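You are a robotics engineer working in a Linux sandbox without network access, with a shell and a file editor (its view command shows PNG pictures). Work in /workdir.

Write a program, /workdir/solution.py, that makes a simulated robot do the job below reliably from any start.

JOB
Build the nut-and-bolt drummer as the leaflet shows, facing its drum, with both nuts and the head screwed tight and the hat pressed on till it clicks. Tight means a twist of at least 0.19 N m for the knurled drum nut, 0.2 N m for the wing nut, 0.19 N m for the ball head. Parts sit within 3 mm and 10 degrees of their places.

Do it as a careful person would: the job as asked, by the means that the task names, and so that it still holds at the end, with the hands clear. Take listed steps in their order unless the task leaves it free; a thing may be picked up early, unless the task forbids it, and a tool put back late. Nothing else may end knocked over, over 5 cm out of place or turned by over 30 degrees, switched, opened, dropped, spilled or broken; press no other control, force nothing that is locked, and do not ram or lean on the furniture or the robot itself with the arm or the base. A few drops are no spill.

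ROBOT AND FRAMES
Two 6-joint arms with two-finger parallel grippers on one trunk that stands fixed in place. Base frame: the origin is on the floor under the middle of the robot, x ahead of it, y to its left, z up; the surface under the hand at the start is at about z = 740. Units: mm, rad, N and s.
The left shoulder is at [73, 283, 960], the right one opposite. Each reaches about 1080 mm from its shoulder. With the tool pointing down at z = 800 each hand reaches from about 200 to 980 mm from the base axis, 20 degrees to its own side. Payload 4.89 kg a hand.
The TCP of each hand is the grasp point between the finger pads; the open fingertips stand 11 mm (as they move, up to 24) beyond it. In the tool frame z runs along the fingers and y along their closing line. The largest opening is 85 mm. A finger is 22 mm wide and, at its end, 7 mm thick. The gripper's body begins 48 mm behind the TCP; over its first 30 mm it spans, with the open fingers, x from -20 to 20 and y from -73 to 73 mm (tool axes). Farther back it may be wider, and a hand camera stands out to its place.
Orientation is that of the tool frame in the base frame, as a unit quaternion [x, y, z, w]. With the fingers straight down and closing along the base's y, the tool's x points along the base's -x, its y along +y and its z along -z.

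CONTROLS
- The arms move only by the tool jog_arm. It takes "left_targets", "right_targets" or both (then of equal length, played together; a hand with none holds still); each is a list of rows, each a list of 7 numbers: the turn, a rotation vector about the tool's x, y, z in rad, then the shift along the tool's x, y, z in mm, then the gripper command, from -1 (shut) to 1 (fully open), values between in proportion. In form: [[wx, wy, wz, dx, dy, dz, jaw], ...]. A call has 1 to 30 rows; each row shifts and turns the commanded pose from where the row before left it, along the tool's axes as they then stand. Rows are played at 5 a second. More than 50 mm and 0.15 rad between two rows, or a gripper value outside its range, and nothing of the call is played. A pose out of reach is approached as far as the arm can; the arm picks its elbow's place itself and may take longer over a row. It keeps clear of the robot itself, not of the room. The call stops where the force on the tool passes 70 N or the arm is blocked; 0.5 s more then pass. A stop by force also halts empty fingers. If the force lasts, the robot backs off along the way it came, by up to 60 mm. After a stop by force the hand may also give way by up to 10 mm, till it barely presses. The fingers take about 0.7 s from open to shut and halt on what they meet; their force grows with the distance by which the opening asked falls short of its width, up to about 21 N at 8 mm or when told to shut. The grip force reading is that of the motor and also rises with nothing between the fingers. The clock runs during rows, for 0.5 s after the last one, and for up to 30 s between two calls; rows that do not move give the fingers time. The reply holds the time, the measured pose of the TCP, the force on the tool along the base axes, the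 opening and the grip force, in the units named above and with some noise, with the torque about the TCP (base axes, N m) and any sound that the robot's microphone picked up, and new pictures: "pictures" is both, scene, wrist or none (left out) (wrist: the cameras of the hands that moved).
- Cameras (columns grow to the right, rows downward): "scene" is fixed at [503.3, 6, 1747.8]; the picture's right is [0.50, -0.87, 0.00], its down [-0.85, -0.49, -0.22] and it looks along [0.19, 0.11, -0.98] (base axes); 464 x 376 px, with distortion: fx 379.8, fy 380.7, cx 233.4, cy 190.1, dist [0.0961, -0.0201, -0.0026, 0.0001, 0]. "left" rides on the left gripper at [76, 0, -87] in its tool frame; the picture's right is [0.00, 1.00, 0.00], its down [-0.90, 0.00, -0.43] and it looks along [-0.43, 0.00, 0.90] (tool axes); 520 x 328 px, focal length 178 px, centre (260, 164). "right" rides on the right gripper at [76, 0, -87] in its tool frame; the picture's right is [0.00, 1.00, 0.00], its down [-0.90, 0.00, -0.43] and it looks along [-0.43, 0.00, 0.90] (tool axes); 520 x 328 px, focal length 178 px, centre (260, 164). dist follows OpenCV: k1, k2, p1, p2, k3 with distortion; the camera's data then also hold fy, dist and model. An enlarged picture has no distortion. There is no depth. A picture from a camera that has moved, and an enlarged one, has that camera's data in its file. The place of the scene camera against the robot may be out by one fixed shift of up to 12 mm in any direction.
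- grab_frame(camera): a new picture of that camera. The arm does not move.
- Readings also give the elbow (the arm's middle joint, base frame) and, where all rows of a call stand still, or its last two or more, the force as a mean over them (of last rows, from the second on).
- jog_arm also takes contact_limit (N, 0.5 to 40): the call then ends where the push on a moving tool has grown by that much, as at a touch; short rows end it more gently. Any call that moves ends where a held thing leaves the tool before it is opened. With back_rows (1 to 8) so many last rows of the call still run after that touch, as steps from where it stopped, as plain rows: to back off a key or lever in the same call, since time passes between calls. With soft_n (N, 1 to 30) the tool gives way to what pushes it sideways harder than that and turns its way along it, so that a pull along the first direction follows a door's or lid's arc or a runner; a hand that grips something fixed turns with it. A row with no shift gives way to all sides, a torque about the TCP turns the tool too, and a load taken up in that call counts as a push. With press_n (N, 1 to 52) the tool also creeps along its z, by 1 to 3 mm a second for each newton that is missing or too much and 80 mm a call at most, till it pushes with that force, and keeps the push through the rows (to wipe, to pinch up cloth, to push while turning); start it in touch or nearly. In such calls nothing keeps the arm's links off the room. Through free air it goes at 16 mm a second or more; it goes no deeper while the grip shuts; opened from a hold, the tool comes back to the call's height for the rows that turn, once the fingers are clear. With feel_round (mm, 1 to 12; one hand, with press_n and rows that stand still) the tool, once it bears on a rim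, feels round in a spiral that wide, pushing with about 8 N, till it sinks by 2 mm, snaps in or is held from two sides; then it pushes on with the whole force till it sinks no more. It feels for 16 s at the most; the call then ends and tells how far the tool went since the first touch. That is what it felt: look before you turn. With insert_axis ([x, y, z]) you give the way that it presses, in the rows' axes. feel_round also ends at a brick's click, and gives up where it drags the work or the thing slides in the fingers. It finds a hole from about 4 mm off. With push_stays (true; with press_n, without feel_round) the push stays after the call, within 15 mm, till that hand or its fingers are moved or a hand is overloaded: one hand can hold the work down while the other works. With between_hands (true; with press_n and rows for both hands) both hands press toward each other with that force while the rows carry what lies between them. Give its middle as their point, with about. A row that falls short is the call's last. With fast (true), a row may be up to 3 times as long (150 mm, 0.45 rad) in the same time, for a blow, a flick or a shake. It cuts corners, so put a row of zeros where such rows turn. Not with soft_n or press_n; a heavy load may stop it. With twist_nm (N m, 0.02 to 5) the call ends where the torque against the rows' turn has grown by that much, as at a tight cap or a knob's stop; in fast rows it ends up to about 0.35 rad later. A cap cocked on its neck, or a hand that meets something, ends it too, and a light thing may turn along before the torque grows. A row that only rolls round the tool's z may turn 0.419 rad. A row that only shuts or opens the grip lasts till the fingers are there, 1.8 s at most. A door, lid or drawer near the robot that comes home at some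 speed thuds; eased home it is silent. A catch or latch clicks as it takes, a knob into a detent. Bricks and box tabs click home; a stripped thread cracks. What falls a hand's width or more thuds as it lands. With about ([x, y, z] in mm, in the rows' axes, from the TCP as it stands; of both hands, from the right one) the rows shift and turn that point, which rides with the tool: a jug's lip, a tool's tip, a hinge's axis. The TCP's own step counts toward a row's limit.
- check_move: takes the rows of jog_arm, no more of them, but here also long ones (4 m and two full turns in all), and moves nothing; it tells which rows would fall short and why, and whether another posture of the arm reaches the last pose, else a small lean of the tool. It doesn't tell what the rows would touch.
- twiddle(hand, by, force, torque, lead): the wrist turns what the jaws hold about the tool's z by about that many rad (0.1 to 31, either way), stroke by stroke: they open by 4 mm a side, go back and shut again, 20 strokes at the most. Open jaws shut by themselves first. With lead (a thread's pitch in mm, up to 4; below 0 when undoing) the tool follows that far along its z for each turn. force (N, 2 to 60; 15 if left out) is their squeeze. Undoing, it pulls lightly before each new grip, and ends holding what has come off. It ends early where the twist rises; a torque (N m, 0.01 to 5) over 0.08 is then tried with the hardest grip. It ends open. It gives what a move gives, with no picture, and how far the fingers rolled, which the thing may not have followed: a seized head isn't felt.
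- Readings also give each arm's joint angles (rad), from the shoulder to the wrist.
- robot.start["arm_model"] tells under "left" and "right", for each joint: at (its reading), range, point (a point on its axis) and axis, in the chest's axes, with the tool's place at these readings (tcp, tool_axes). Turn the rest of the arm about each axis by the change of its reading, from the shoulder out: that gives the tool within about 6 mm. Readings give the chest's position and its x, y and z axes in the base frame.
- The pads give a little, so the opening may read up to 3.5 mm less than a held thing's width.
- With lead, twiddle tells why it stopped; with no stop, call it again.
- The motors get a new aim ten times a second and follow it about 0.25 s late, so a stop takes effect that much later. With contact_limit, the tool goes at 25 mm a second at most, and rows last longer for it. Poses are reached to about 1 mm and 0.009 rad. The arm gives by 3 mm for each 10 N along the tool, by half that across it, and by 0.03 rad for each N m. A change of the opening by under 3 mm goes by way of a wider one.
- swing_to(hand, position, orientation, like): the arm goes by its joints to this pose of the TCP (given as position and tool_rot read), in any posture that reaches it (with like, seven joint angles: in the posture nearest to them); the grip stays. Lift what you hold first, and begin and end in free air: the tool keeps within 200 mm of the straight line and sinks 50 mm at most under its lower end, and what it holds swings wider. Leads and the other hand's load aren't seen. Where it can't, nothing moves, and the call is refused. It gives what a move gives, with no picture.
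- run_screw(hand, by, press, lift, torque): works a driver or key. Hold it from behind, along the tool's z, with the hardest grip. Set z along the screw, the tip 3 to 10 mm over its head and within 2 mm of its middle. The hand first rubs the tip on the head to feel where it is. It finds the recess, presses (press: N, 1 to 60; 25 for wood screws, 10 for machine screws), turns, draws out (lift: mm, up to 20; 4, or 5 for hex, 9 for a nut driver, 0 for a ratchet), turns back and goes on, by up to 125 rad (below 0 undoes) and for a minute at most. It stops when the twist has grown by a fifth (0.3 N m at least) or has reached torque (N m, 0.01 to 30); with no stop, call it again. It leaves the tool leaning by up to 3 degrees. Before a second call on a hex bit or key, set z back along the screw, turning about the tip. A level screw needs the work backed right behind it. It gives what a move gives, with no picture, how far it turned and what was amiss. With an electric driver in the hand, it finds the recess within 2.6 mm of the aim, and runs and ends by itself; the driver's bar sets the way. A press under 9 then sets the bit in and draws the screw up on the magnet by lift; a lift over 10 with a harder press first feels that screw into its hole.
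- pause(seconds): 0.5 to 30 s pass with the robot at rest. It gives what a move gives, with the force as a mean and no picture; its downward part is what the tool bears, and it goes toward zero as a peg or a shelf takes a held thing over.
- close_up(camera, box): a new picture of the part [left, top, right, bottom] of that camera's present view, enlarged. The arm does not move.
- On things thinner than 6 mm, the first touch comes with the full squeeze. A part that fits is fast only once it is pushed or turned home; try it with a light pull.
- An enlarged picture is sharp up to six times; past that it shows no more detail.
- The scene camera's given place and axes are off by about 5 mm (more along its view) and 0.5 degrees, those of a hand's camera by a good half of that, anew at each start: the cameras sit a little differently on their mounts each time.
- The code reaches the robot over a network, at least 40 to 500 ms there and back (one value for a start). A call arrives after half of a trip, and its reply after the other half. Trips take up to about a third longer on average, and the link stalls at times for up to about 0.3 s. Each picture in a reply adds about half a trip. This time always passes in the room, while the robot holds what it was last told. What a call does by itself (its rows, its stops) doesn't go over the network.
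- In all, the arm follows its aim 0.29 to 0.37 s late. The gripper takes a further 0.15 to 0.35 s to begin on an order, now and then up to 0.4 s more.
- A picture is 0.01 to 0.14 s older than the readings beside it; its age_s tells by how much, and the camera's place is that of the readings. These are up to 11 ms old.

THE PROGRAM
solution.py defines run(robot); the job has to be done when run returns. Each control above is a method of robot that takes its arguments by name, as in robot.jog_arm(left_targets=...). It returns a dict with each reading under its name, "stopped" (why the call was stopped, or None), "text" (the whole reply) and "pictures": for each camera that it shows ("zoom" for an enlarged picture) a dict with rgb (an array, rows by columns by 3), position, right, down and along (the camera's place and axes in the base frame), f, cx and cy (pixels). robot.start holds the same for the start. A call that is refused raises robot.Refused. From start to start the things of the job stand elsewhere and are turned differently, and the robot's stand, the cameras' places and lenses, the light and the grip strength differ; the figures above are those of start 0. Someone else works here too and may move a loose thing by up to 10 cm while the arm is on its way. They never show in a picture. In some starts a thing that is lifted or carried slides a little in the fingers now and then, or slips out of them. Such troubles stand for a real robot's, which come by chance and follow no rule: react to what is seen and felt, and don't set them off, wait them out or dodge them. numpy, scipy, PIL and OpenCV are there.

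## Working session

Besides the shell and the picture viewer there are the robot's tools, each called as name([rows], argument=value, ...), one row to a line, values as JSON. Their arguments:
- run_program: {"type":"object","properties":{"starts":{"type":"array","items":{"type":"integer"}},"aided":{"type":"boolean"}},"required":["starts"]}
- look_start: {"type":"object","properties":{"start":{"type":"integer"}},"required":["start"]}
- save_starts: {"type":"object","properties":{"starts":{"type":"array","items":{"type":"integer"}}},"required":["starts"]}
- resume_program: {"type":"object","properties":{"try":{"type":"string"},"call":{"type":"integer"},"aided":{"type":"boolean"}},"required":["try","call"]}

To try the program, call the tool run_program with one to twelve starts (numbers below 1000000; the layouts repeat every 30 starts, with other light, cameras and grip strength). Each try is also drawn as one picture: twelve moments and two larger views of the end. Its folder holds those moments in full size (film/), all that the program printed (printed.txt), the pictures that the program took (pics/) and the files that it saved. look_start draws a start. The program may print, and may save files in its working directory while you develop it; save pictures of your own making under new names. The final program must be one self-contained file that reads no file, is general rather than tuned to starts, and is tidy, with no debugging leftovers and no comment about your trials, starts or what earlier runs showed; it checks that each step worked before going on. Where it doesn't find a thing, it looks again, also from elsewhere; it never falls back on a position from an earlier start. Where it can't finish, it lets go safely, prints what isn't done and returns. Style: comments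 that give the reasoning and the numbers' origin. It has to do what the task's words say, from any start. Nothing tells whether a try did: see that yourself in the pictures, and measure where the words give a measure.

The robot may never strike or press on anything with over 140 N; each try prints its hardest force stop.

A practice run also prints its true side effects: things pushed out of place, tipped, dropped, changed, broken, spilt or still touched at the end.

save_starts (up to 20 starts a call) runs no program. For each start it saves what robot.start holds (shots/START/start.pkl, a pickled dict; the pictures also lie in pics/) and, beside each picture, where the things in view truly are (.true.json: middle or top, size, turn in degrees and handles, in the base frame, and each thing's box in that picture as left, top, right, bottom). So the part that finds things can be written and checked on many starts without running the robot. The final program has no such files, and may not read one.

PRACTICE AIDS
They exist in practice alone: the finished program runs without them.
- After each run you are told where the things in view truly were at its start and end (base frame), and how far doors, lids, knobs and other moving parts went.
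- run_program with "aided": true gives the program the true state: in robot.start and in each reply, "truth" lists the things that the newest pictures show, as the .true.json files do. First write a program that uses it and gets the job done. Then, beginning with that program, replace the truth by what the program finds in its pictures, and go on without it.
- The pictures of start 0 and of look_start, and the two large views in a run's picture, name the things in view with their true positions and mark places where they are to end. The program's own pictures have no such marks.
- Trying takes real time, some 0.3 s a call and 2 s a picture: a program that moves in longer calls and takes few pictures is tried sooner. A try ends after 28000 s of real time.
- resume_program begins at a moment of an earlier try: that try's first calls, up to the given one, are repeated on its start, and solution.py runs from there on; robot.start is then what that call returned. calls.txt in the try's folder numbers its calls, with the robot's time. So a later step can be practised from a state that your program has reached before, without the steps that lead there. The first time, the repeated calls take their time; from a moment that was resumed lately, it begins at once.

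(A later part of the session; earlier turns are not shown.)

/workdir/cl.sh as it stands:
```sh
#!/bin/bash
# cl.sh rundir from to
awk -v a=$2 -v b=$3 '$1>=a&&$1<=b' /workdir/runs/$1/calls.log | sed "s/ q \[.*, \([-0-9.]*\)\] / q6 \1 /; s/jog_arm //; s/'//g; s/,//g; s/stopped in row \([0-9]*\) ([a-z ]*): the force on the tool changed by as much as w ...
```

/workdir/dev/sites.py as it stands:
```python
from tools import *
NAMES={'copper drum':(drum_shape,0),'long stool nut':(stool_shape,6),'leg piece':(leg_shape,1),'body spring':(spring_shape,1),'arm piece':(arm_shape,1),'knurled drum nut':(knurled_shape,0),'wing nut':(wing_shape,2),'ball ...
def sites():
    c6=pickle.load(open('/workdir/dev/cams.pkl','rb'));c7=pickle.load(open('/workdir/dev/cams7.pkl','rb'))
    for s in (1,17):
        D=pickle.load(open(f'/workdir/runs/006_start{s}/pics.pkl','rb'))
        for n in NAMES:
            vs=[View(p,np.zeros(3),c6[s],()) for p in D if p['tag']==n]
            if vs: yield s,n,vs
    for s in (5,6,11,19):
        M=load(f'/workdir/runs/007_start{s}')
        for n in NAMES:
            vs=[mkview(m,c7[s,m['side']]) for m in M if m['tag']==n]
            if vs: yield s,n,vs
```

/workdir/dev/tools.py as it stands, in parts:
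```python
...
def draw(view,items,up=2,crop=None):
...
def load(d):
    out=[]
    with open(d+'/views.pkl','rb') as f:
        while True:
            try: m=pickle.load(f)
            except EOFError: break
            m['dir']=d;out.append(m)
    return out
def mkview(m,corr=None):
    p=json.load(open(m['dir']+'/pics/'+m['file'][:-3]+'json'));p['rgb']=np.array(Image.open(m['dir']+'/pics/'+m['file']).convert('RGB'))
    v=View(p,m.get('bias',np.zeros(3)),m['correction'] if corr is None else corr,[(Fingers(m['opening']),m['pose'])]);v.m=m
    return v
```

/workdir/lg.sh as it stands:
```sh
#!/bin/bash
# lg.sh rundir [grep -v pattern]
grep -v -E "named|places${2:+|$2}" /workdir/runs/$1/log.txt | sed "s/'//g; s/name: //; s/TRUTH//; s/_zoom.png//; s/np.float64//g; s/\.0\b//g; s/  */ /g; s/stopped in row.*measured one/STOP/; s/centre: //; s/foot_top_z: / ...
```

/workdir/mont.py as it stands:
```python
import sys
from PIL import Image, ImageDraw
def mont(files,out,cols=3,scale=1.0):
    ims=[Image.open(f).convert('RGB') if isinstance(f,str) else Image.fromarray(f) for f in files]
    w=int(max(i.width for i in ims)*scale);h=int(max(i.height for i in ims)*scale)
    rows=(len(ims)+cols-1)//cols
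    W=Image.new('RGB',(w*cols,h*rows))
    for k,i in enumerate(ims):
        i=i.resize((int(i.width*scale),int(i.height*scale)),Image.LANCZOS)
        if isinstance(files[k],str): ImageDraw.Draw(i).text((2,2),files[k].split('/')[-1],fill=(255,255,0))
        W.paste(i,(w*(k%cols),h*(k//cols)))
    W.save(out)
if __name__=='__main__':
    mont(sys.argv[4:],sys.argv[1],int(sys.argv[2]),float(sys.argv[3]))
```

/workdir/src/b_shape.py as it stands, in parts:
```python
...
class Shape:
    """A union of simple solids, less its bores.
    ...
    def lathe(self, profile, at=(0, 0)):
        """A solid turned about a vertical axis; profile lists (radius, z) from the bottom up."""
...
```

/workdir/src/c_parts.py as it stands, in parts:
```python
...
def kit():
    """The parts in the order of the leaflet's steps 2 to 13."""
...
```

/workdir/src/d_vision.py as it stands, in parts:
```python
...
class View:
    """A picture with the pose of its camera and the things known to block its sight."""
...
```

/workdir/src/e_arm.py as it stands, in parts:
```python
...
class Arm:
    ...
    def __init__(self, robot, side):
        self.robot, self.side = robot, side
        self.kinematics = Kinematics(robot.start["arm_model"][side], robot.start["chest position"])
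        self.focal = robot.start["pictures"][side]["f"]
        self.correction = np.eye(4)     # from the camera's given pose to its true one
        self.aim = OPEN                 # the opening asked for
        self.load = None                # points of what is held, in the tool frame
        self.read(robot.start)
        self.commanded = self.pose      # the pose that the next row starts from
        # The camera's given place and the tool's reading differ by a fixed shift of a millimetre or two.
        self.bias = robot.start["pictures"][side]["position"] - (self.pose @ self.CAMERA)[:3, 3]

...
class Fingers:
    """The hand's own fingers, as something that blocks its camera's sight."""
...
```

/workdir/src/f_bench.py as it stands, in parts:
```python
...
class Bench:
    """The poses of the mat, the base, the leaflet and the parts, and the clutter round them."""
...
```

View /workdir/runs/014_start1/film.png

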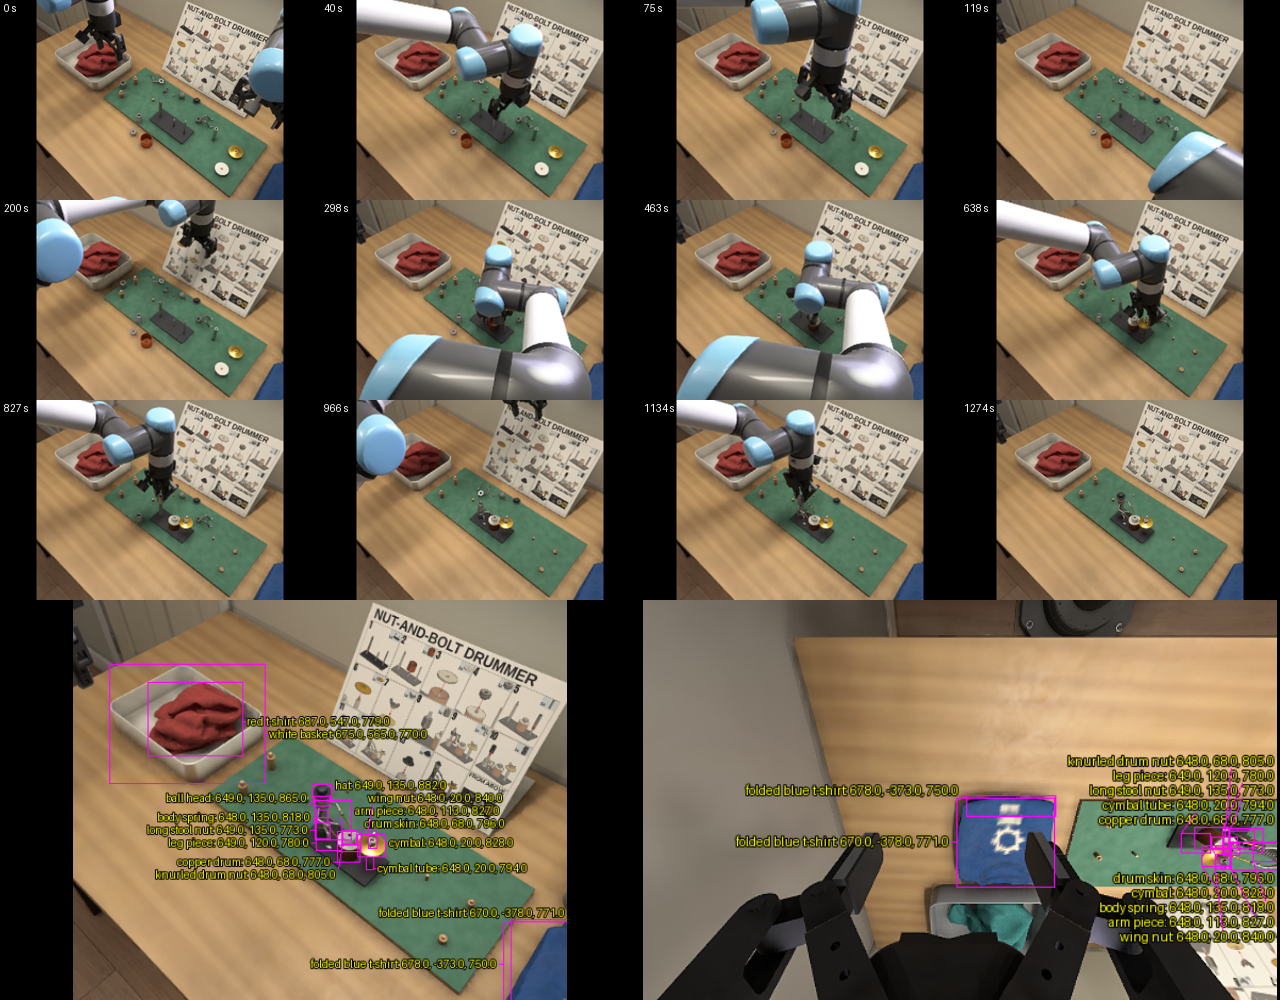

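```bash
cd /workdir && ./lg.sh 014_start1 "stroke|EXP|drummer|base" | sed -n '141,220p' | grep -v "ball head, \[" ; echo ------; ./lg.sh 014_start7 "stroke|EXP|drummer|base" | sed -n '/SAVED 6/,$p' | head -70
```

```text
 1556 held 639 [0.64 0.64] tool shift [0.02 0.15 0.07] turn [-0.01 -0.45 0.05]
 1561 held 643 [0.64 0.64] tool shift [-0.04 -0.07 0.15] turn [-0.01 -0.12 0.03]
 1562 miss [ 0.03 -0.16 61.47] [0.35 0.56 0.06]
 1571 lowered to 0.3 of 0 [ 0. -0.6 0.6]
 1576 seated 649 0.53 [ 0.34 0.05 -1.67] [-0.27 -0.48 0. ]
 1577 {body spring, [647, 135, 818], yaw: -34, tilt: 0, [799, 837]}
 1577 SAVED 9 599
 1589 inspect arm piece 0.44 [793.51 285.04 755.57] [-0.04 0.12 -0.46] 23
 1589 plan left 1.3 21.4 31.4 final True lean 22 0 tip [-0. 6. 6.3] goal [647.72 135.27 837.02]
 1593 last look 658 0.52 [-0.07 -0.14 0.11]
 1604 MISHAP arm piece the fingers are 11 mm apart, not 21
 1701 inspect arm piece 0.43 [760.41 220.05 755.97] [-0.08 0.04 -0.27] 23
 1701 plan left 1 21.4 31.4 final True lean 23 0 tip [0. 0. 4.3] goal [647.72 135.27 837.02]
 1706 last look 718 0.49 [-0.16 0.07 0.13]
 1720 held 723 [0.43 0.46] tool shift [ 0.6 0.06 -0.47] turn [-0.3 -2.67 -2.31]
 1724 held 726 [0.5 0.5] tool shift [ 0.19 0.17 -0.09] turn [-0.25 -0.02 -0.18]
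 1725 miss [ 0.07 0.26 23.31] [-0.08 0.09 0.01]
 1731 lowered to 0.9 of 1.1368683772161603e-13 [ 1. -0.2 2.1]
 1736 seated 732 0.45 [-0.01 -0.11 -0.25] [-0.99 -1.08 0.8 ]
 1737 {arm piece, [647, 113, 828], yaw: -91, tilt: 0, [806, 849]}
 1737 SAVED 10 680
 1757 inspect ball head 0.56 [781.38 140.52 766.34] [ 0.07 0.27 -0.33] 0
 1757 plan left 1.32 26.9 36.9 final True lean 0 0 tip [0. 0. 5.55] goal [646.81 135.42 849.02]
 1760 last look 743 0.69 [-0.01 -0.18 0.09]
 1772 held 748 [0.67 0.67] tool shift [ 0.2 -0.28 0.07] turn [0. 0.56 0. ]
 1776 held 751 [0.66 0.66] tool shift [ 0.03 -0.22 -0.03] turn [-0.01 0.11 0. ]
 1777 miss [ 0.43 -0.02 11.02] [ 0.06 -0.2 0.05]
 1780 lowered to 7 of 6.5 [0.7 0.9 0.9]
 2031 seated 824 0.56 [ 0.28 -0.31 0.3 ] [ 0.17 0.1 -0.04]
 2032 SAVED 11 769
 2042 inspect hat 0.66 [806.26 83.56 758.42] [-0.01 0.17 -0.04] 0
 2043 plan left 0.93 18.6 28.6 final True lean 0 0 tip [0. 0. 3.03] goal [647.09 135.6 874.52]
 2046 last look 833 0.7 [0.14 0.06 0.12]
 2058 held 838 [0.63 0.62] tool shift [ 0.04 -0.17 -0.34] turn [-0.01 0.45 0.01]
 2061 held 841 [0.62 0.63] tool shift [ 0.6 -0.18 -0.05] turn [-0.01 0.24 0.09]
 2062 miss [ 1.36 -0.96 8.91] [ 0.09 -0.34 0.01]
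 2066 lowered to 4.1 of 4.400000000000006 [ 0.5 0.1 -0.6]
 2072 {hat, [648, 136, 882], yaw: 30, tilt: 0, [874, 889]}
 2081 {hat, [648, 136, 882], yaw: 30, tilt: 0, [874, 889]}
 2091 {hat, [648, 136, 882], yaw: 30, tilt: 0, [874, 889]}
 2100 {hat, [648, 135, 882], yaw: 30, tilt: 0, [874, 889]}
 2111 {hat, [649, 135, 882], yaw: 30, tilt: 0, [874, 889]}
 2123 seated 858 0.65 [0.17 0.24 1.38] [-0.45 -1.06 0.03]
 2124 {hat, [649, 135, 882], yaw: 30, tilt: 0, [874, 889]}
 2127 SAVED end 803
------
 1174 SAVED 6 490
 1184 inspect long stool nut 0.53 [492.52 313.05 764.75] [0.11 0.22 0.18] 1
 1184 plan left 0.65 23.8 33.8 final True lean 0 0 tip [ 0. 0. 18.7] goal [546.95 138. 771.18]
 1188 last look 543 0.01 [0.02 0.02 0.02]
 1188 MISHAP long stool nut it no longer lies where it was measured
 1198 inspect long stool nut 0.01 [492.1 312.56 764.33] [-0.42 -0.48 -0.43] 3
 1242 inspect long stool nut 0.46 [526.05 271.71 764.97] [-0.38 -0.11 -0.22] 1
 1242 plan left 0.65 23.8 33.8 final True lean 0 0 tip [ 0. 0. 18.7] goal [546.95 138. 771.18]
 1245 last look 581 0.6 [-0. -0.08 0.37]
 1248 MISHAP long stool nut the fingers met something on their way in
 1257 inspect long stool nut 0.48 [526.2 271.74 764.98] [0.15 0.04 0.01] 0
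 1257 plan left 0.65 23.8 33.8 final True lean 0 0 tip [ 0. 0. 18.7] goal [546.95 138. 771.18]
 1260 last look 592 0.59 [-0.26 -0.13 0.23]
 1268 held 597 [0.6 0.61] tool shift [-0.03 0.54 -0.13] turn [ 0.18 0.8 -0.06]
 1271 held 600 [0.64 0.64] tool shift [ 0.46 -0.12 -0.03] turn [ 0.11 0.01 -0.14]
 1272 miss [ -0.17 -1.53 101.1 ] [-0.29 -0.13 0.24]
 1277 lowered to 88.7 of 11.99998743386061 [-0.2 -0.7 0.9]
 1280 lowered to 88.5 of 11.99998743386061 [-1. 0.6 0.8]
 1282 held 606 [0.61 0.64] tool shift [-0.52 0.38 0.05] turn [0.08 0.35 0.01]
 1283 miss [ 0.07 0.13 90.66] [-0.07 -0.21 -0.03]
 1294 lowered to 12.6 of 11.99998743386061 [ 1.5 -0.6 -0.5]
 1298 seated 613 0.53 [ 0.02 -0.43 -0.19] [-0.27 -0.42 0.19]
 1299 {long stool nut, [548, 137, 773], yaw: -29, tilt: 0, [759, 787]}
 1299 SAVED 7 566
 1309 inspect leg piece 0.42 [441.6 149.14 751.7 ] [-0.94 0.05 0.18] 40
 1309 plan left 1.12 24.7 34.7 final True lean 16 30 tip [-1.5 0. 3.4] goal [549.08 137.71 792.18]
 1313 last look 622 0.49 [-0.32 -0.05 -0.16]
 1327 held 627 [0.34 0.42] tool shift [-0.61 0.61 0.26] turn [ 0.16 -0.71 0.43]
 1330 held 630 [0.4 0.42] tool shift [-0.17 0.05 0.07] turn [-0.03 -1.13 -0.06]
 1331 miss [-0.37 1.06 72.02] [ 0.27 -1.32 -0.66]
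 1335 lowered to 58.3 of 4.999994730134404 [ 2.2 -3. -3. ]
 1338 lowered to 47.9 of 4.999994730134404 [-0.6 -1.5 -0.5]
 1342 lowered to 30.1 of 4.999994730134404 [-0.5 -0.9 -2. ]
 1345 lowered to 29.3 of 4.999994730134404 [-0.8 0.8 -2.2]
 1350 held 638 [0.43 0.44] tool shift [-0.4 0.04 -0.02] turn [ 0.03 -0.61 -0.06]
 1351 miss [ 0.12 0.29 30.78] [-0.05 -0.75 0.05]
 1357 lowered to 29.6 of 4.999994730134404 [-0.2 -0.7 -3.2]
 1360 lowered to 28.5 of 4.999994730134404 [ 0.2 -1.1 -3.2]
 1363 lowered to 27.4 of 4.999994730134404 [ 0.3 -0.8 -2.4]
 1365 lowered to 26.6 of 4.999994730134404 [ 0. -0.9 -3.6]
 1369 held 647 [0.44 0.4 ] tool shift [-0.33 -0.03 -0.02] turn [ 0.01 -0.37 -0.07]
 1370 miss [ 0.31 0.19 28.64] [-0.02 -0.45 0.1 ]
 1374 lowered to 27.7 of 4.999994730134404 [ 1. 0.2 -3.4]
 1379 held 652 [0.43 0.44] tool shift [0.01 0.12 0.12] turn [ 0.03 -0.18 0.06]
 1380 miss [ 0.18 0.18 30.39] [-0.13 -0.12 0.14]
 1385 lowered to 29.6 of 4.999994730134404 [ 0.2 -1.6 -3.7]
 1389 held 657 [0.42 0.4 ] tool shift [0.02 0.06 0.06] turn [0.01 0.04 0.05]
 1390 miss [ 0.26 -0.03 32.36] [-0.16 -0.07 -0.11]
 1396 lowered to 32 of 4.999994730134404 [ 1.1 -2.3 -3.4]
 1400 held 662 [0.43 0.43] tool shift [-0.01 -0.09 0.08] turn [-0.02 0.07 -0.25]
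 1401 miss [ 0.22 -0.49 34.81] [ 0. -0.01 -0.49]
 1406 lowered to 34.3 of 4.999994730134404 [-1.2 -1. -2.9]
 1410 held 667 [0.42 0.45] tool shift [-1.88 0.35 -0.22] turn [ 0.11 -3.72 -1.11]
 1411 miss [ 1.54 0.26 34.37] [ 0.73 -3.66 1.17]
 1417 lowered to 34.6 of 4.999994730134404 [ 0.4 -2.6 -3.1]
 1421 held 672 [0.42 0.44] tool shift [-0.39 0.01 -0.09] turn [-0.01 -1.7 -0.02]
 1422 miss [-0.15 -0.59 36.06] [ 0.01 -1.51 -0.3 ]
 1427 lowered to 35.9 of 4.999994730134404 [ 0.3 -0.5 -3.2]
 1431 held 677 [0.43 0.46] tool shift [ 0.09 -0.02 -0. ] turn [-0. -1.49 -0.02]
 1432 miss [-0.61 -0.31 37.55] [ 0.29 -1.43 0.1 ]
 1436 lowered to 37.8 of 4.999994730134404 [-2.3 -0.4 -2.1]
 1439 held 682 [0.48 0.46] tool shift [-0.25 -0.07 -0.09] turn [ 0.01 -0.37 0.06]
 1440 miss [-0.5 0.42 38.67] [-0.12 -0.38 0.8 ]
 1446 lowered to 37.6 of 4.999994730134404 [ 0.3 -0.4 -1.6]
 1449 lowered to 37.1 of 4.999994730134404 [ 0.6 -0.4 -1.9]
 1452 Traceback (most recent call last):
 File "solution.py", line 1935, in run
 save(s,str(k));TAG[0]=p.name;s.install(p)
 ~~~~~~~~~^^^
 File "solution.py", line 1851, in install
```

```bash
cd /workdir && ./lg.sh 014_start10 "stroke|EXP|drummer|base" | sed -n '/SAVED 10/,$p' | head -50; grep -n "SAVED 6" runs/014_start7/log.txt
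```

```text
 1501 SAVED 10 649
 1559 inspect ball head 0.47 [909.65 55.31 766.37] [-0.46 -0.15 2.51] 1
 1559 plan left 4.44 26.9 36.9 final False lean 15 15 tip [1.16 2.02 5.86] goal [790.03 -60.55 750.82]
 1564 last look 734 0.51 [0.05 0.25 0.02]
 1574 held 740 [0.56 0.56] tool shift [-0.2 0.3 0.06] turn [ 0.17 0.59 -0.54]
 1594 inspect ball head 0.52 [776.77 -58.1 763.23] [-13.09 2.5 -3.33] 83
 1594 plan left 7.06 26.9 32.9 final False lean 28 60 tip [-1.12 0.65 13.8 ] goal [709.79 219.57 750.77]
 1598 last look 752 0.64 [ 0.24 -0.05 0.09]
 1611 held 757 [0.75 0.74] tool shift [-0.18 0.14 -0.01] turn [0.01 0.57 0.16]
 1632 inspect ball head 0.57 [709.24 220.07 766.29] [-0.6 0.67 -0.23] 0
 1632 plan left 1.32 26.9 36.9 final True lean 0 0 tip [0. 0. 1.55] goal [746.01 137.01 848.81]
 1635 last look 769 0.68 [ 0.13 -0.22 -0.04]
 1648 held 775 [0.66 0.66] tool shift [-0.16 0.11 0.03] turn [ 0.05 0.39 -0.01]
 1652 held 778 [0.64 0.64] tool shift [ 0.23 0.44 -0.02] turn [ 0.06 0.34 -0.02]
 1652 miss [ 0.13 -0.11 10.18] [-0.64 -0.17 -0.18]
 1656 lowered to 6.5 of 6.5 [-0.7 -0.7 -0.6]
 1685 {ball head, [746, 136, 869], yaw: -113, tilt: 0, [853, 884]}
 1707 {ball head, [746, 137, 868], yaw: -74, tilt: 0, [852, 883]}
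 1727 {ball head, [746, 137, 867], yaw: -35, tilt: 0, [851, 883]}
 1758 {ball head, [746, 137, 866], yaw: 5, tilt: 0, [850, 882]}
 1783 {ball head, [746, 137, 865], yaw: 44, tilt: 0, [849, 881]}
 1798 {ball head, [746, 137, 865], yaw: -126, tilt: 0, [849, 880]}
 1806 {ball head, [746, 137, 865], yaw: -137, tilt: 0, [849, 880]}
 1815 {ball head, [746, 137, 865], yaw: -138, tilt: 0, [849, 880]}
 1824 {ball head, [746, 137, 865], yaw: -139, tilt: 0, [849, 880]}
 1833 {ball head, [746, 137, 865], yaw: -142, tilt: 0, [849, 880]}
 1842 {ball head, [746, 137, 865], yaw: -145, tilt: 0, [849, 880]}
 1871 {ball head, [746, 137, 865], yaw: -150, tilt: 0, [849, 880]}
 1877 seated 851 0.65 [-0.16 -0.33 -1.01] [ 0.18 0.27 -0.02]
 1877 {ball head, [746, 137, 865], yaw: -150, tilt: 0, [849, 880]}
 1877 SAVED 11 797
 1889 inspect hat 0.6 [720.28 -46.37 758.04] [ 0.38 0.03 -0.18] 1
 1889 plan left 0.95 18.6 28.6 final True lean 0 0 tip [0. 0. 3.03] goal [745.01 136.86 874.31]
 1893 last look 860 0.66 [-0.05 -0.08 -0.06]
 1906 held 865 [0.56 0.57] tool shift [ 0.09 0.2 -0.4 ] turn [ 0.01 0.44 -0.15]
 1910 held 868 [0.61 0.61] tool shift [ 0.25 -0.09 -0.22] turn [0.02 0.37 0.1 ]
 1911 miss [ 0.76 -0.34 8.38] [ 0.1 -0.59 0.01]
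 1914 lowered to 5.9 of 4.400000000000006 [-1.3 -0.2 2.8]
 1922 {hat, [746, 137, 882], yaw: 149, tilt: 0, [874, 889]}
 1930 {hat, [746, 137, 882], yaw: 149, tilt: 0, [874, 889]}
 1939 {hat, [746, 137, 882], yaw: 149, tilt: 0, [874, 889]}
 1948 {hat, [746, 137, 882], yaw: 149, tilt: 0, [874, 889]}
 1958 {hat, [747, 136, 882], yaw: 149, tilt: 0, [874, 889]}
 1971 seated 884 0.65 [-0.05 0.23 1.08] [ 0.55 -0.94 -0.03]
 1972 {hat, [747, 136, 882], yaw: 149, tilt: 0, [874, 889]}
 1977 SAVED end 831
212: 1174 SAVED 6 490
```

```bash
cd /workdir && ./cl.sh 014_start7 530 540; ./cl.sh 014_start7 574 612; echo; ./cl.sh 014_start10 682 694; python3 mont.py /tmp/m.png 3 0.8 runs/014_start10/pics/73[1-4]_zoom.png runs/014_start10/pics/740_zoom.png 2>&1 | tail -1; ls runs/014_start10/pics | grep -E "^7[2-4].*png"
```

```text
531 t 699.8 l 5  p [587.1 268.2 886.4] o 84.9 0.0 F [0.5 -0.9 -1.2] M [-0.03 -0.01 -0.02] q6 0.03 
533 t 702.7 l 4  p [526.2 273.7 818.3] o 33.7 0.1 F [0.2 0.5 1.0] M [0.01 0.0 0.01] q6 0.175 
535 t 705.1 l 8 {cl: 4.0} p [525.6 274.7 793.7] o 33.7 0.1 F [-1.1 0.5 0.5] M [-0.02 0.01 -0.01] q6 0.173 
536 t 706.0 l 1  p [525.7 274.7 793.7] o 33.7 0.1 F [0.2 0.4 -0.5] M [-0.04 -0.06 0.02] q6 0.173 
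537 t 707.8 l 6  p [525.6 274.8 817.5] o 33.7 0.1 F [0.2 0.4 0.3] M [0.08 0.0 0.04] q6 0.173 
538 t 709.9 l 5  p [548.7 210.0 861.6] o 85.0 0.1 F [-0.5 0.9 0.5] M [-0.01 0.0 -0.03] q6 0.723 
540 t 712.0 l 6  p [560.5 383.8 861.5] o 85.0 0.0 F [0.2 -0.8 -0.2] M [-0.01 -0.02 -0.02] q6 -0.168 
575 t 755.9 l 9 {cl: 4.0} p [430.9 128.8 771.4] o 34.9 0.2 F [0.0 -0.2 -0.3] M [-0.01 -0.04 -0.03] q6 1.801 
576 t 757.8 l 1  p [431.0 128.8 771.5] o 23.1 34.9 F [0.3 0.1 1.0] M [0.01 0.05 -0.01] q6 1.801 
577 t 759.1 l 3  p [431.3 128.4 792.9] o 23.1 34.2 F [0.0 -0.2 -0.6] M [0.0 -0.01 0.02] q6 1.801 
578 t 765.8 l 29  p [549.0 126.7 891.6] o 23.1 34.4 F [-0.1 -0.4 1.0] M [0.03 0.0 0.05] q6 -1.005 
581 t 767.6 l 4 {cl: 4.0} p [549.0 126.9 883.2] o 23.1 33.8 F [-0.5 -0.1 -0.9] M [0.0 0.0 -0.01] q6 -1.004 
584 t 768.7 l 1  p [548.3 125.9 883.4] o 23.1 34.5 F [0.7 0.6 -0.5] M [0.0 0.0 -0.02] q6 -0.984 
585 t 770.5 l 21 {cl: 6.0} p [548.1 126.1 869.3] o 23.1 33.8 F [2.2 -3.0 -3.0] M [-0.08 -0.07 -0.05] q6 -0.986 TOUCH6
586 t 772.2 l 17 {cl: 6.0} p [548.5 126.0 858.9] o 23.1 33.7 F [-0.6 -1.5 -0.5] M [0.02 0.02 0.01] q6 -0.984 TOUCH6
587 t 774.3 l 14 {cl: 6.0} p [548.4 125.9 841.0] o 23.1 34.7 F [-0.5 -0.9 -2.0] M [-0.03 0.01 -0.02] q6 -0.981 TOUCH8
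588 t 775.5 l 9 {cl: 6.0} p [548.5 125.9 840.2] o 23.1 33.9 F [-0.8 0.8 -2.2] M [-0.03 0.03 -0.02] q6 -0.981 TOUCH3
589 t 776.8 l 3  p [548.6 126.2 842.1] o 23.1 34.5 F [-2.5 -2.8 -2.6] M [-0.08 0.0 0.01] q6 -0.983 
592 t 777.9 l 1  p [548.6 125.9 842.3] o 23.1 34.6 F [-1.6 0.8 -0.5] M [-0.03 0.04 -0.01] q6 -0.976 
593 t 779.1 l 9 {cl: 6.0} p [548.6 125.9 840.8] o 23.1 34.7 F [-0.2 -0.7 -3.2] M [-0.06 -0.02 -0.05] q6 -0.976 TOUCH3
594 t 780.3 l 9 {cl: 6.0} p [548.6 125.9 839.7] o 23.1 34.9 F [0.2 -1.1 -3.2] M [-0.07 0.01 -0.03] q6 -0.977 TOUCH3
595 t 781.5 l 8 {cl: 6.0} p [548.7 126.1 838.6] o 23.1 34.4 F [0.3 -0.8 -2.4] M [-0.07 0.02 -0.02] q6 -0.976 TOUCH3
596 t 782.7 l 8 {cl: 6.0} p [548.6 125.8 837.8] o 23.1 34.7 F [0.0 -0.9 -3.6] M [-0.06 -0.05 -0.03] q6 -0.976 TOUCH3
597 t 784.0 l 3  p [548.6 126.0 840.1] o 23.1 33.8 F [0.2 -0.9 -2.9] M [-0.04 0.02 -0.03] q6 -0.976 
600 t 785.1 l 1  p [548.6 125.8 840.3] o 23.1 34.0 F [0.1 0.2 -0.1] M [-0.05 0.0 -0.03] q6 -0.97 
601 t 786.3 l 8 {cl: 6.0} p [548.5 125.8 839.0] o 23.1 34.0 F [1.0 0.2 -3.4] M [-0.07 -0.01 -0.05] q6 -0.97 TOUCH3
602 t 787.5 l 3  p [548.8 126.0 841.9] o 23.1 34.2 F [-1.6 -4.3 -4.0] M [-0.11 0.04 -0.02] q6 -0.974 
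605 t 788.7 l 1  p [549.1 126.1 842.3] o 23.1 34.3 F [0.4 -5.1 -3.7] M [-0.17 -0.01 -0.01] q6 -0.974 
606 t 789.9 l 9 {cl: 6.0} p [548.9 126.2 841.1] o 23.1 33.8 F [0.2 -1.6 -3.7] M [-0.1 0.01 -0.02] q6 -0.972 TOUCH3
607 t 791.2 l 3  p [548.2 126.3 843.9] o 23.1 34.2 F [-0.6 -0.6 -3.9] M [-0.11 0.04 -0.03] q6 -0.972 
610 t 792.3 l 1  p [547.3 126.3 844.7] o 23.1 34.5 F [2.3 0.1 -1.6] M [-0.06 -0.05 -0.06] q6 -0.97 
611 t 793.5 l 9 {cl: 6.0} p [546.9 126.7 843.5] o 23.1 34.2 F [1.1 -2.3 -3.4] M [-0.12 0.05 0.0] q6 -0.972 TOUCH3
612 t 794.8 l 3  p [547.3 126.7 846.4] o 23.1 34.6 F [-0.3 -2.4 -2.6] M [-0.09 -0.01 -0.02] q6 -0.972 

682 t 972.9 l 13  p [899.0 55.1 802.5] o 36.7 0.0 F [-0.4 0.5 -0.5] M [0.0 0.04 -0.04] q6 0.332 
684 t 975.5 l 9 {cl: 4.0} p [905.3 55.8 780.3] o 36.7 0.2 F [0.2 0.6 0.0] M [0.03 0.01 0.04] q6 0.33 
685 t 977.1 l 1  p [905.4 55.7 780.6] o 26.5 23.5 F [0.6 0.5 1.4] M [0.01 0.0 0.04] q6 0.33 
686 t 978.4 l 3  p [905.9 54.6 799.3] o 26.5 23.4 F [0.0 -0.2 -0.7] M [0.01 0.0 0.01] q6 0.332 
687 t 981.3 l 10  p [786.1 -63.2 801.1] o 26.5 23.1 F [0.1 -0.2 -0.8] M [0.01 -0.03 0.02] q6 1.002 
689 t 982.6 l 2  p [786.2 -62.8 792.6] o 26.5 23.1 F [-0.8 -0.1 -0.8] M [-0.02 0.01 0.05] q6 0.993 
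690 t 983.8 l 7 {cl: 4.0} p [786.2 -62.8 791.0] o 26.5 23.5 F [0.1 0.0 0.5] M [-0.03 -0.01 0.0] q6 0.993 TOUCH3
691 t 985.8 l 1  p [786.2 -62.8 791.0] o 37.2 0.5 F [-0.1 0.6 -0.4] M [0.04 0.03 0.02] q6 0.993 
692 t 987.5 l 5  p [781.0 -66.1 813.9] o 37.2 0.1 F [0.6 -0.4 -0.2] M [0.0 0.02 0.01] q6 1.0 
693 t 989.9 l 6  p [781.4 -86.2 872.3] o 85.3 0.0 F [-0.6 -0.4 -0.2] M [0.0 -0.03 0.01] q6 1.604 
722_zoom.png
724_zoom.png
726_zoom.png
728_zoom.png
730_zoom.png
732_zoom.png
734_zoom.png
740_zoom.png
746_zoom.png
748_zoom.png
```

```bash
cd /workdir && sed -n 525,536p runs/014_start7/calls.txt | cut -c1-400; ./cl.sh 014_start7 486 533 | cut -c1-200
```

```text
525 689.6 s jog_arm
526 689.7 s close_up
527 694.8 s jog_arm
528 694.8 s close_up
529 697.9 s jog_arm
530 697.9 s close_up
531 699.8 s jog_arm
532 699.8 s close_up
533 702.7 s jog_arm
534 702.7 s close_up
535 705.1 s jog_arm
536 706.0 s jog_arm
487 t 640.1 l 1  p [549.1 22.3 858.3] o 40.4 0.0 F [-0.7 0.3 0.8] M [0.0 -0.01 -0.01] q6 1.627 
488 t 641.8 l 5  p [548.7 22.6 881.9] o 40.4 0.1 F [0.3 -0.8 0.2] M [0.02 -0.02 0.01] q6 1.627 
491 t 645.6 l 12  p [482.6 288.0 872.4] o 85.3 0.0 F [0.1 0.4 0.0] M [0.02 0.01 -0.01] q6 1.199 
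493 t 648.1 l 8  p [484.9 435.9 827.6] o 85.3 0.1 F [0.0 -1.0 0.6] M [0.01 -0.02 -0.01] q6 0.241 
495 t 650.4 l 7  p [544.4 344.9 882.9] o 85.3 0.1 F [0.0 -0.1 0.5] M [0.0 0.02 -0.03] q6 0.374 
497 t 653.3 l 7  p [492.7 314.1 817.8] o 34.2 0.1 F [-0.6 0.0 -0.3] M [0.02 -0.01 -0.03] q6 -0.166 
499 t 654.3 l 1  p [492.7 314.2 817.9] o 34.2 0.2 F [-0.4 0.4 0.1] M [-0.02 0.01 0.03] q6 -0.164 
500 t 656.0 l 5  p [492.3 311.7 842.1] o 34.2 0.1 F [-0.3 0.0 1.0] M [-0.03 -0.02 -0.05] q6 -0.161 
501 t 658.1 l 5  p [528.5 221.7 863.0] o 84.9 0.0 F [-0.6 0.2 -0.5] M [-0.05 -0.02 0.01] q6 0.267 
503 t 660.4 l 7  p [516.4 378.7 859.3] o 84.9 0.1 F [-0.1 -0.4 1.0] M [-0.01 0.0 0.0] q6 -0.794 
505 t 662.3 l 5  p [545.2 278.2 884.7] o 84.9 0.0 F [0.2 1.0 1.2] M [-0.01 -0.02 0.01] q6 -0.473 
507 t 664.9 l 7  p [453.2 380.2 1037.2] o 84.9 0.1 F [-1.0 -0.5 0.2] M [0.01 -0.01 0.01] q6 -0.232 
509 t 667.5 l 6  p [620.6 380.2 1036.5] o 84.9 0.0 F [-0.7 0.1 0.4] M [0.0 0.02 0.02] q6 -0.166 
511 t 670.3 l 7  p [624.0 181.2 1037.2] o 84.9 0.1 F [0.8 0.0 -0.1] M [-0.03 -0.01 0.01] q6 0.168 
513 t 672.9 l 6  p [453.7 179.6 1036.2] o 84.9 0.0 F [0.3 -0.4 -0.4] M [-0.01 0.0 0.03] q6 0.234 
515 t 675.5 l 6  p [540.7 122.9 921.7] o 84.9 0.1 F [-1.0 0.8 -0.4] M [0.01 0.0 0.01] q6 0.284 
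517 t 678.2 l 9  p [537.2 433.2 920.8] o 84.9 0.0 F [0.4 -0.3 0.2] M [0.01 0.01 0.0] q6 -0.286 
519 t 680.4 l 6  p [580.0 279.4 962.9] o 84.9 0.2 F [0.4 -0.2 0.7] M [0.03 0.0 -0.03] q6 0.012 
521 t 684.8 l 5  p [487.1 279.6 914.6] o 84.9 0.0 F [0.1 0.4 -0.5] M [-0.01 0.01 0.01] q6 -0.024 
523 t 687.5 l 9  p [490.1 589.2 915.5] o 84.9 0.1 F [0.6 0.3 -0.1] M [0.02 0.03 0.01] q6 -0.668 
525 t 689.6 l 6  p [525.4 435.7 950.7] o 84.9 0.1 F [0.5 -0.8 0.0] M [0.03 -0.02 -0.04] q6 -0.312 
527 t 694.8 l 10  p [564.0 160.7 857.9] o 84.9 0.0 F [0.5 -0.1 0.4] M [0.0 -0.01 0.02] q6 0.195 
529 t 697.9 l 11  p [557.9 384.2 858.9] o 84.9 0.1 F [0.1 0.1 -0.5] M [0.01 -0.05 0.02] q6 -0.166 
531 t 699.8 l 5  p [587.1 268.2 886.4] o 84.9 0.0 F [0.5 -0.9 -1.2] M [-0.03 -0.01 -0.02] q6 0.03 
533 t 702.7 l 4  p [526.2 273.7 818.3] o 33.7 0.1 F [0.2 0.5 1.0] M [0.01 0.0 0.01] q6 0.175 
```

```bash
cd /workdir && grep -h -o "'heard': [^}]*" runs/014_*/log.txt | cut -c1-100 | sort | uniq -c; grep -h -E "heard|hears" runs/014_*/calls.log | sed 's/ q \[[^]]*\]//' | cut -c1-260; grep -h EXP runs/014_start1/log.txt runs/014_start10/log.txt | cut -c7- | paste - - - | cut -c1-200; grep -h stroke runs/014_start10/log.txt | sed 's/stopped in row \([0-9]*\).*measured one/STOP\1/' | cut -c7- | paste - - - 
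```

```text
      1 'heard': 'snap', 'truth': [{'name': 'copper drum', 'centre': [647.0, 68.0, 777.0], 'size': [42.0, 42
      1 'heard': 'snap', 'truth': [{'name': 'copper drum', 'centre': [745.0, 70.0, 777.0], 'size': [42.0, 42
611 t 952.1 jog_arm l 28  p [706.3, 185.0, 907.8] o 11.3 0.0 F [0.1, 0.3, 0.1] M [-0.03, 0.0, 0.03] heard: thud | stopped in row 18 (left hand): the held thing left the tool; the commanded pose is now the measured one
789 t 1254.8 jog_arm l 6 {'press_n': 10} p [647.5, 135.6, 902.4] o 18.6 28.0 F [-0.9, 0.2, 7.5] M [0.01, 0.01, 0.01] heard: snap
817 t 1185.0 jog_arm l 6 {'press_n': 10} p [745.7, 136.5, 901.9] o 18.8 28.3 F [-2.2, 1.0, 10.1] M [0.04, 0.11, -0.01] heard: snap
EXP 0.2 0.01 True [ 0.03 -0.03 -0.18]	EXP 0.3 0.03 True [ 0.04  0.01 -0.18]	EXP 0.35 0.09 True [ 0.    0.03 -0.03]
EXP 0.4 0.08 True [ 0.02  0.   -0.03]	EXP 0.5 0.85 False [-0.02  0.    0.25]	EXP 0.2 0.02 True [ 0.02 -0.01 -0.02]
EXP 0.3 0.05 True [-0.02  0.01 -0.01]	EXP 0.35 0.08 True [0.   0.02 0.06]	EXP 0.4 0.12 True [ 0.   -0.03 -0.06]
EXP 0.5 0.09 True [-0.02  0.01  0.1 ]	EXP 0.2 0.01 True [ 0.02 -0.02 -0.16]	EXP 0.3 0.02 True [ 0.   -0.02 -0.16]
EXP 0.35 0.03 True [ 0.04  0.02 -0.14]	EXP 0.4 0.54 True [-0.01 -0.02 -0.17]	EXP 0.5 0.84 False [0.02 0.   0.17]
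EXP 0.2 0.01 True [-0.01  0.03 -0.22]	EXP 0.3 0.04 True [ 0.   -0.01 -0.21]	EXP 0.35 0.07 True [-0.01 -0.03 -0.12]
EXP 0.4 0.09 True [ 0.02  0.   -0.09]	EXP 0.5 0.84 False [-0.02  0.02  0.31]	EXP 0.2 0.01 True [-0.04  0.   -0.1 ]
EXP 0.3 0.04 True [-0.01 -0.01 -0.08]	EXP 0.35 0.07 True [0.01 0.02 0.01]	EXP 0.4 0.11 True [ 0.04  0.01 -0.06]
EXP 0.5 0.15 True [-0.01 -0.02  0.03]	EXP 0.2 0.01 True [ 0.03  0.01 -0.24]	EXP 0.3 0.02 True [ 0.04  0.03 -0.24]
EXP 0.35 0.04 True [-0.01  0.03 -0.23]	EXP 0.4 0.05 True [-0.01  0.04 -0.22]	EXP 0.5 0.84 False [ 0.03 -0.02  0.18]
stroke 1.53 None [-0.06  0.    0.04]	stroke 2.42 None [0.01 0.08 0.04]	stroke 3.31 None [ 0.   -0.06  0.01]
stroke 4.2 None [ 0.03 -0.01  0.  ]	stroke 5.09 None [ 0.02 -0.01  0.  ]	stroke 5.98 None [-0.04  0.04  0.05]
stroke 6.03 STOP3 [-0.02 -0.02 -0.16]	stroke 6.1 STOP10 [ 0.02 -0.02 -0.18]	stroke 1.13 None [0.03 0.04 0.03]
stroke 1.64 None [0.03 0.07 0.02]	stroke 2.14 None [0.02 0.06 0.03]	stroke 2.63 None [-0.01  0.06  0.03]
stroke 3.14 None [0.   0.06 0.03]	stroke 3.64 None [ 0.   -0.01  0.02]	stroke 4.14 None [0.07 0.11 0.05]
stroke 4.64 None [ 0.03  0.08 -0.01]	stroke 5.14 None [-0.01 -0.01  0.03]	stroke 5.64 None [ 0.02  0.02 -0.01]
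stroke 6.08 STOP16 [-0.01  0.01 -0.1 ]	stroke 6.14 STOP8 [-0.01 -0.01 -0.06]	stroke 1.53 None [-0.05  0.02  0.01]
stroke 2.42 None [-0.03  0.05  0.03]	stroke 3.31 None [ 0.01 -0.02  0.  ]	stroke 4.2 None [ 0.   -0.01  0.  ]
stroke 4.67 STOP9 [ 0.04 -0.01 -0.15]	stroke 4.7 STOP5 [ 0.03 -0.03 -0.22]	
```

```bash
cd /workdir && cat dev/t_plan.py; cat dev/tools.py | head -30; cat dev/truth.py
```

```text
from sites import *
P=pickle.load(open('poses.pkl','rb'));K=kit()
for s in (5,6,11,17,19):
    class R: start=pickle.load(open(f'/workdir/shots/{s}/start.pkl','rb'))
    arms=[Arm(R,x) for x in('left','right')];m=matc(truth(s));b=Bench();b.mat=shift([*m,752]);b.base=b.mat@shift(-45*X)@turn(-Z*np.pi/2)
    b.leaflet=shift([*(m+{5:(168,-68),6:(164,4),11:(179,20),17:(165,0),19:(158,0)}[s]),741])
    b.loose={p:p.righted(P[s,p.name]) for p in K if (s,p.name) in P}
    for p in K:
        if p in b.loose:
            o='%d %-10s tilt %3.0f'%(s,p.name[:10],angle(b.loose[p][:3,2],Z)/DEG)
            for a in arms:
                t=time.time();pl=plan_grasp(a,b,p)
                o+=' | %.1fs '%(time.time()-t)+('none' if pl is None else 'c %.1f w %.0f/%.0f lean %2.0f %2.0f tip %s'%(pl.cost,pl.width,pl.opening,angle((b.loose[p]@pl.hold)[:3,2],-Z)/DEG,angle((pl.goal@pl.hold)[:3,2],-Z)/DEG,apply(pl.hold,Z*fingertip(pl.width)).round(0)))
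            if s==5 or angle(b.loose[p][:3,2],Z)>.2: print(o)
            del b.loose[p]
        b.built[p]=seat_pose(p)
import os;os.environ["OPENBLAS_NUM_THREADS"]="1"
import sys,glob,pickle,json,time
sys.path.insert(0,'/workdir');sys.path.insert(0,'/workdir/dev')
from mont import mont
from truth import truth,matc
for _f in sorted(glob.glob('/workdir/src/*.py')): exec(compile(open(_f).read(),_f,'exec'))
np.set_printoptions(precision=2,suppress=True,linewidth=170)
def draw(view,items,up=2,crop=None):
    im=cv2.resize(view.rgb.astype(np.uint8),None,fx=up,fy=up,interpolation=cv2.INTER_CUBIC)
    allp=[]
    for shape,T in items:
        px=view.outline(shape,T)[1];allp.append(px)
        for p in (px+.5)*up: 
            cv2.circle(im,(int(p[0]),int(p[1])),1,(255,0,255),-1)
    if crop:
        allp=np.vstack(allp)
        c=(allp.min(0)+allp.max(0))/2*up if len(allp) else view.size/2*up
        im=cv2.getRectSubPix(im,(crop,crop),(float(int(c[0]))+.5,float(int(c[1]))+.5))
    return im
def vec6(x): return shift(x[3:])@turn(np.array(x[:3])*.01)
def bundle(make,par,obs,poses,cams=None,reaches=(3,2,2,1,1,.7,.7,.5),fixed=(),verbose=True,pw=.05):
    """obs: (view, pose key, cam key or None). par dict. poses dict key->T, cams dict key->T (optimised)."""
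    cams=cams or {}
    names=[k for k in par if k not in fixed]
    for reach in reaches:
        shape=make(**par); pert=[]
        for k in names:
            for e in (1e-3,-1e-3):
                s=make(**{**par,k:par[k]+e})
                if len(s.creases)==len(shape.creases) and len(s.rings)==len(shape.rings): break
import json,numpy as np
def truth(i):
    d={}
    for c in ('scene','left','right'):
        for t in json.load(open(f'/workdir/shots/{i%30}/pics/000_{c}.true.json'))['things']:
            d[t['name']]=t
    return d
def matc(d): return np.array(d['cymbal tube']['centre'][:2])+[-10,150]
```

```bash
cd /workdir && cat > dev/t_peg.py <<'E'
from tools import *
def load_views(run):
    out={};f=open(f'/workdir/runs/{run}/views.pkl','rb')
    while True:
        try: d=pickle.load(f)
        except EOFError: return out
        out[int(d['file'].split('_')[0])]=d
def view(run,n,V={}):
    if run not in V: V[run]=load_views(run)
    d=V[run][n];p=json.load(open(f'/workdir/runs/{run}/pics/'+d['file'].replace('.png','.json')))
    p['rgb']=cv2.imread(f'/workdir/runs/{run}/pics/'+d['file'])[...,::-1]
    p['position']=np.array(p['position'])
    return View(p,d['bias'],d['correction'],[(Fingers(d['opening']),d['pose'])])
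def state(path):
    f=open('/workdir/runs/'+path+'.pkl','rb');start=pickle.load(f);K=kit()
    class U(pickle.Unpickler):
        def persistent_load(u,i): return next(p for p in K if p.name==i[1]) if i[0]=='part' else i
    d=U(f).load();b=Bench();vars(b).update(d['b']);return b,K,start,d
if __name__=='__main__':
    b,K,_,_=state('014_start10/state_10')
    s=Shape(1,.5).lathe([(3,0),(3,12)],(10,-150))
    mont([draw(view('014_start10',n),[(s,b.mat)]) for n in (746,748)],'/tmp/m.png',2,.6)
E
cd dev && cat ../runs/014_start10/pics/746_zoom.json | tr -d ' \n'; python3 t_peg.py
```

```text
{"position":[737.5,-171.9,937.0],"right":[-0.8778,0.477,0.0446],"down":[0.3869,0.6509,0.6532],"along":[0.2825,0.5906,-0.7559],"f":1067.7,"cx":262.1,"cy":258.4,"age_s":0.043}
```

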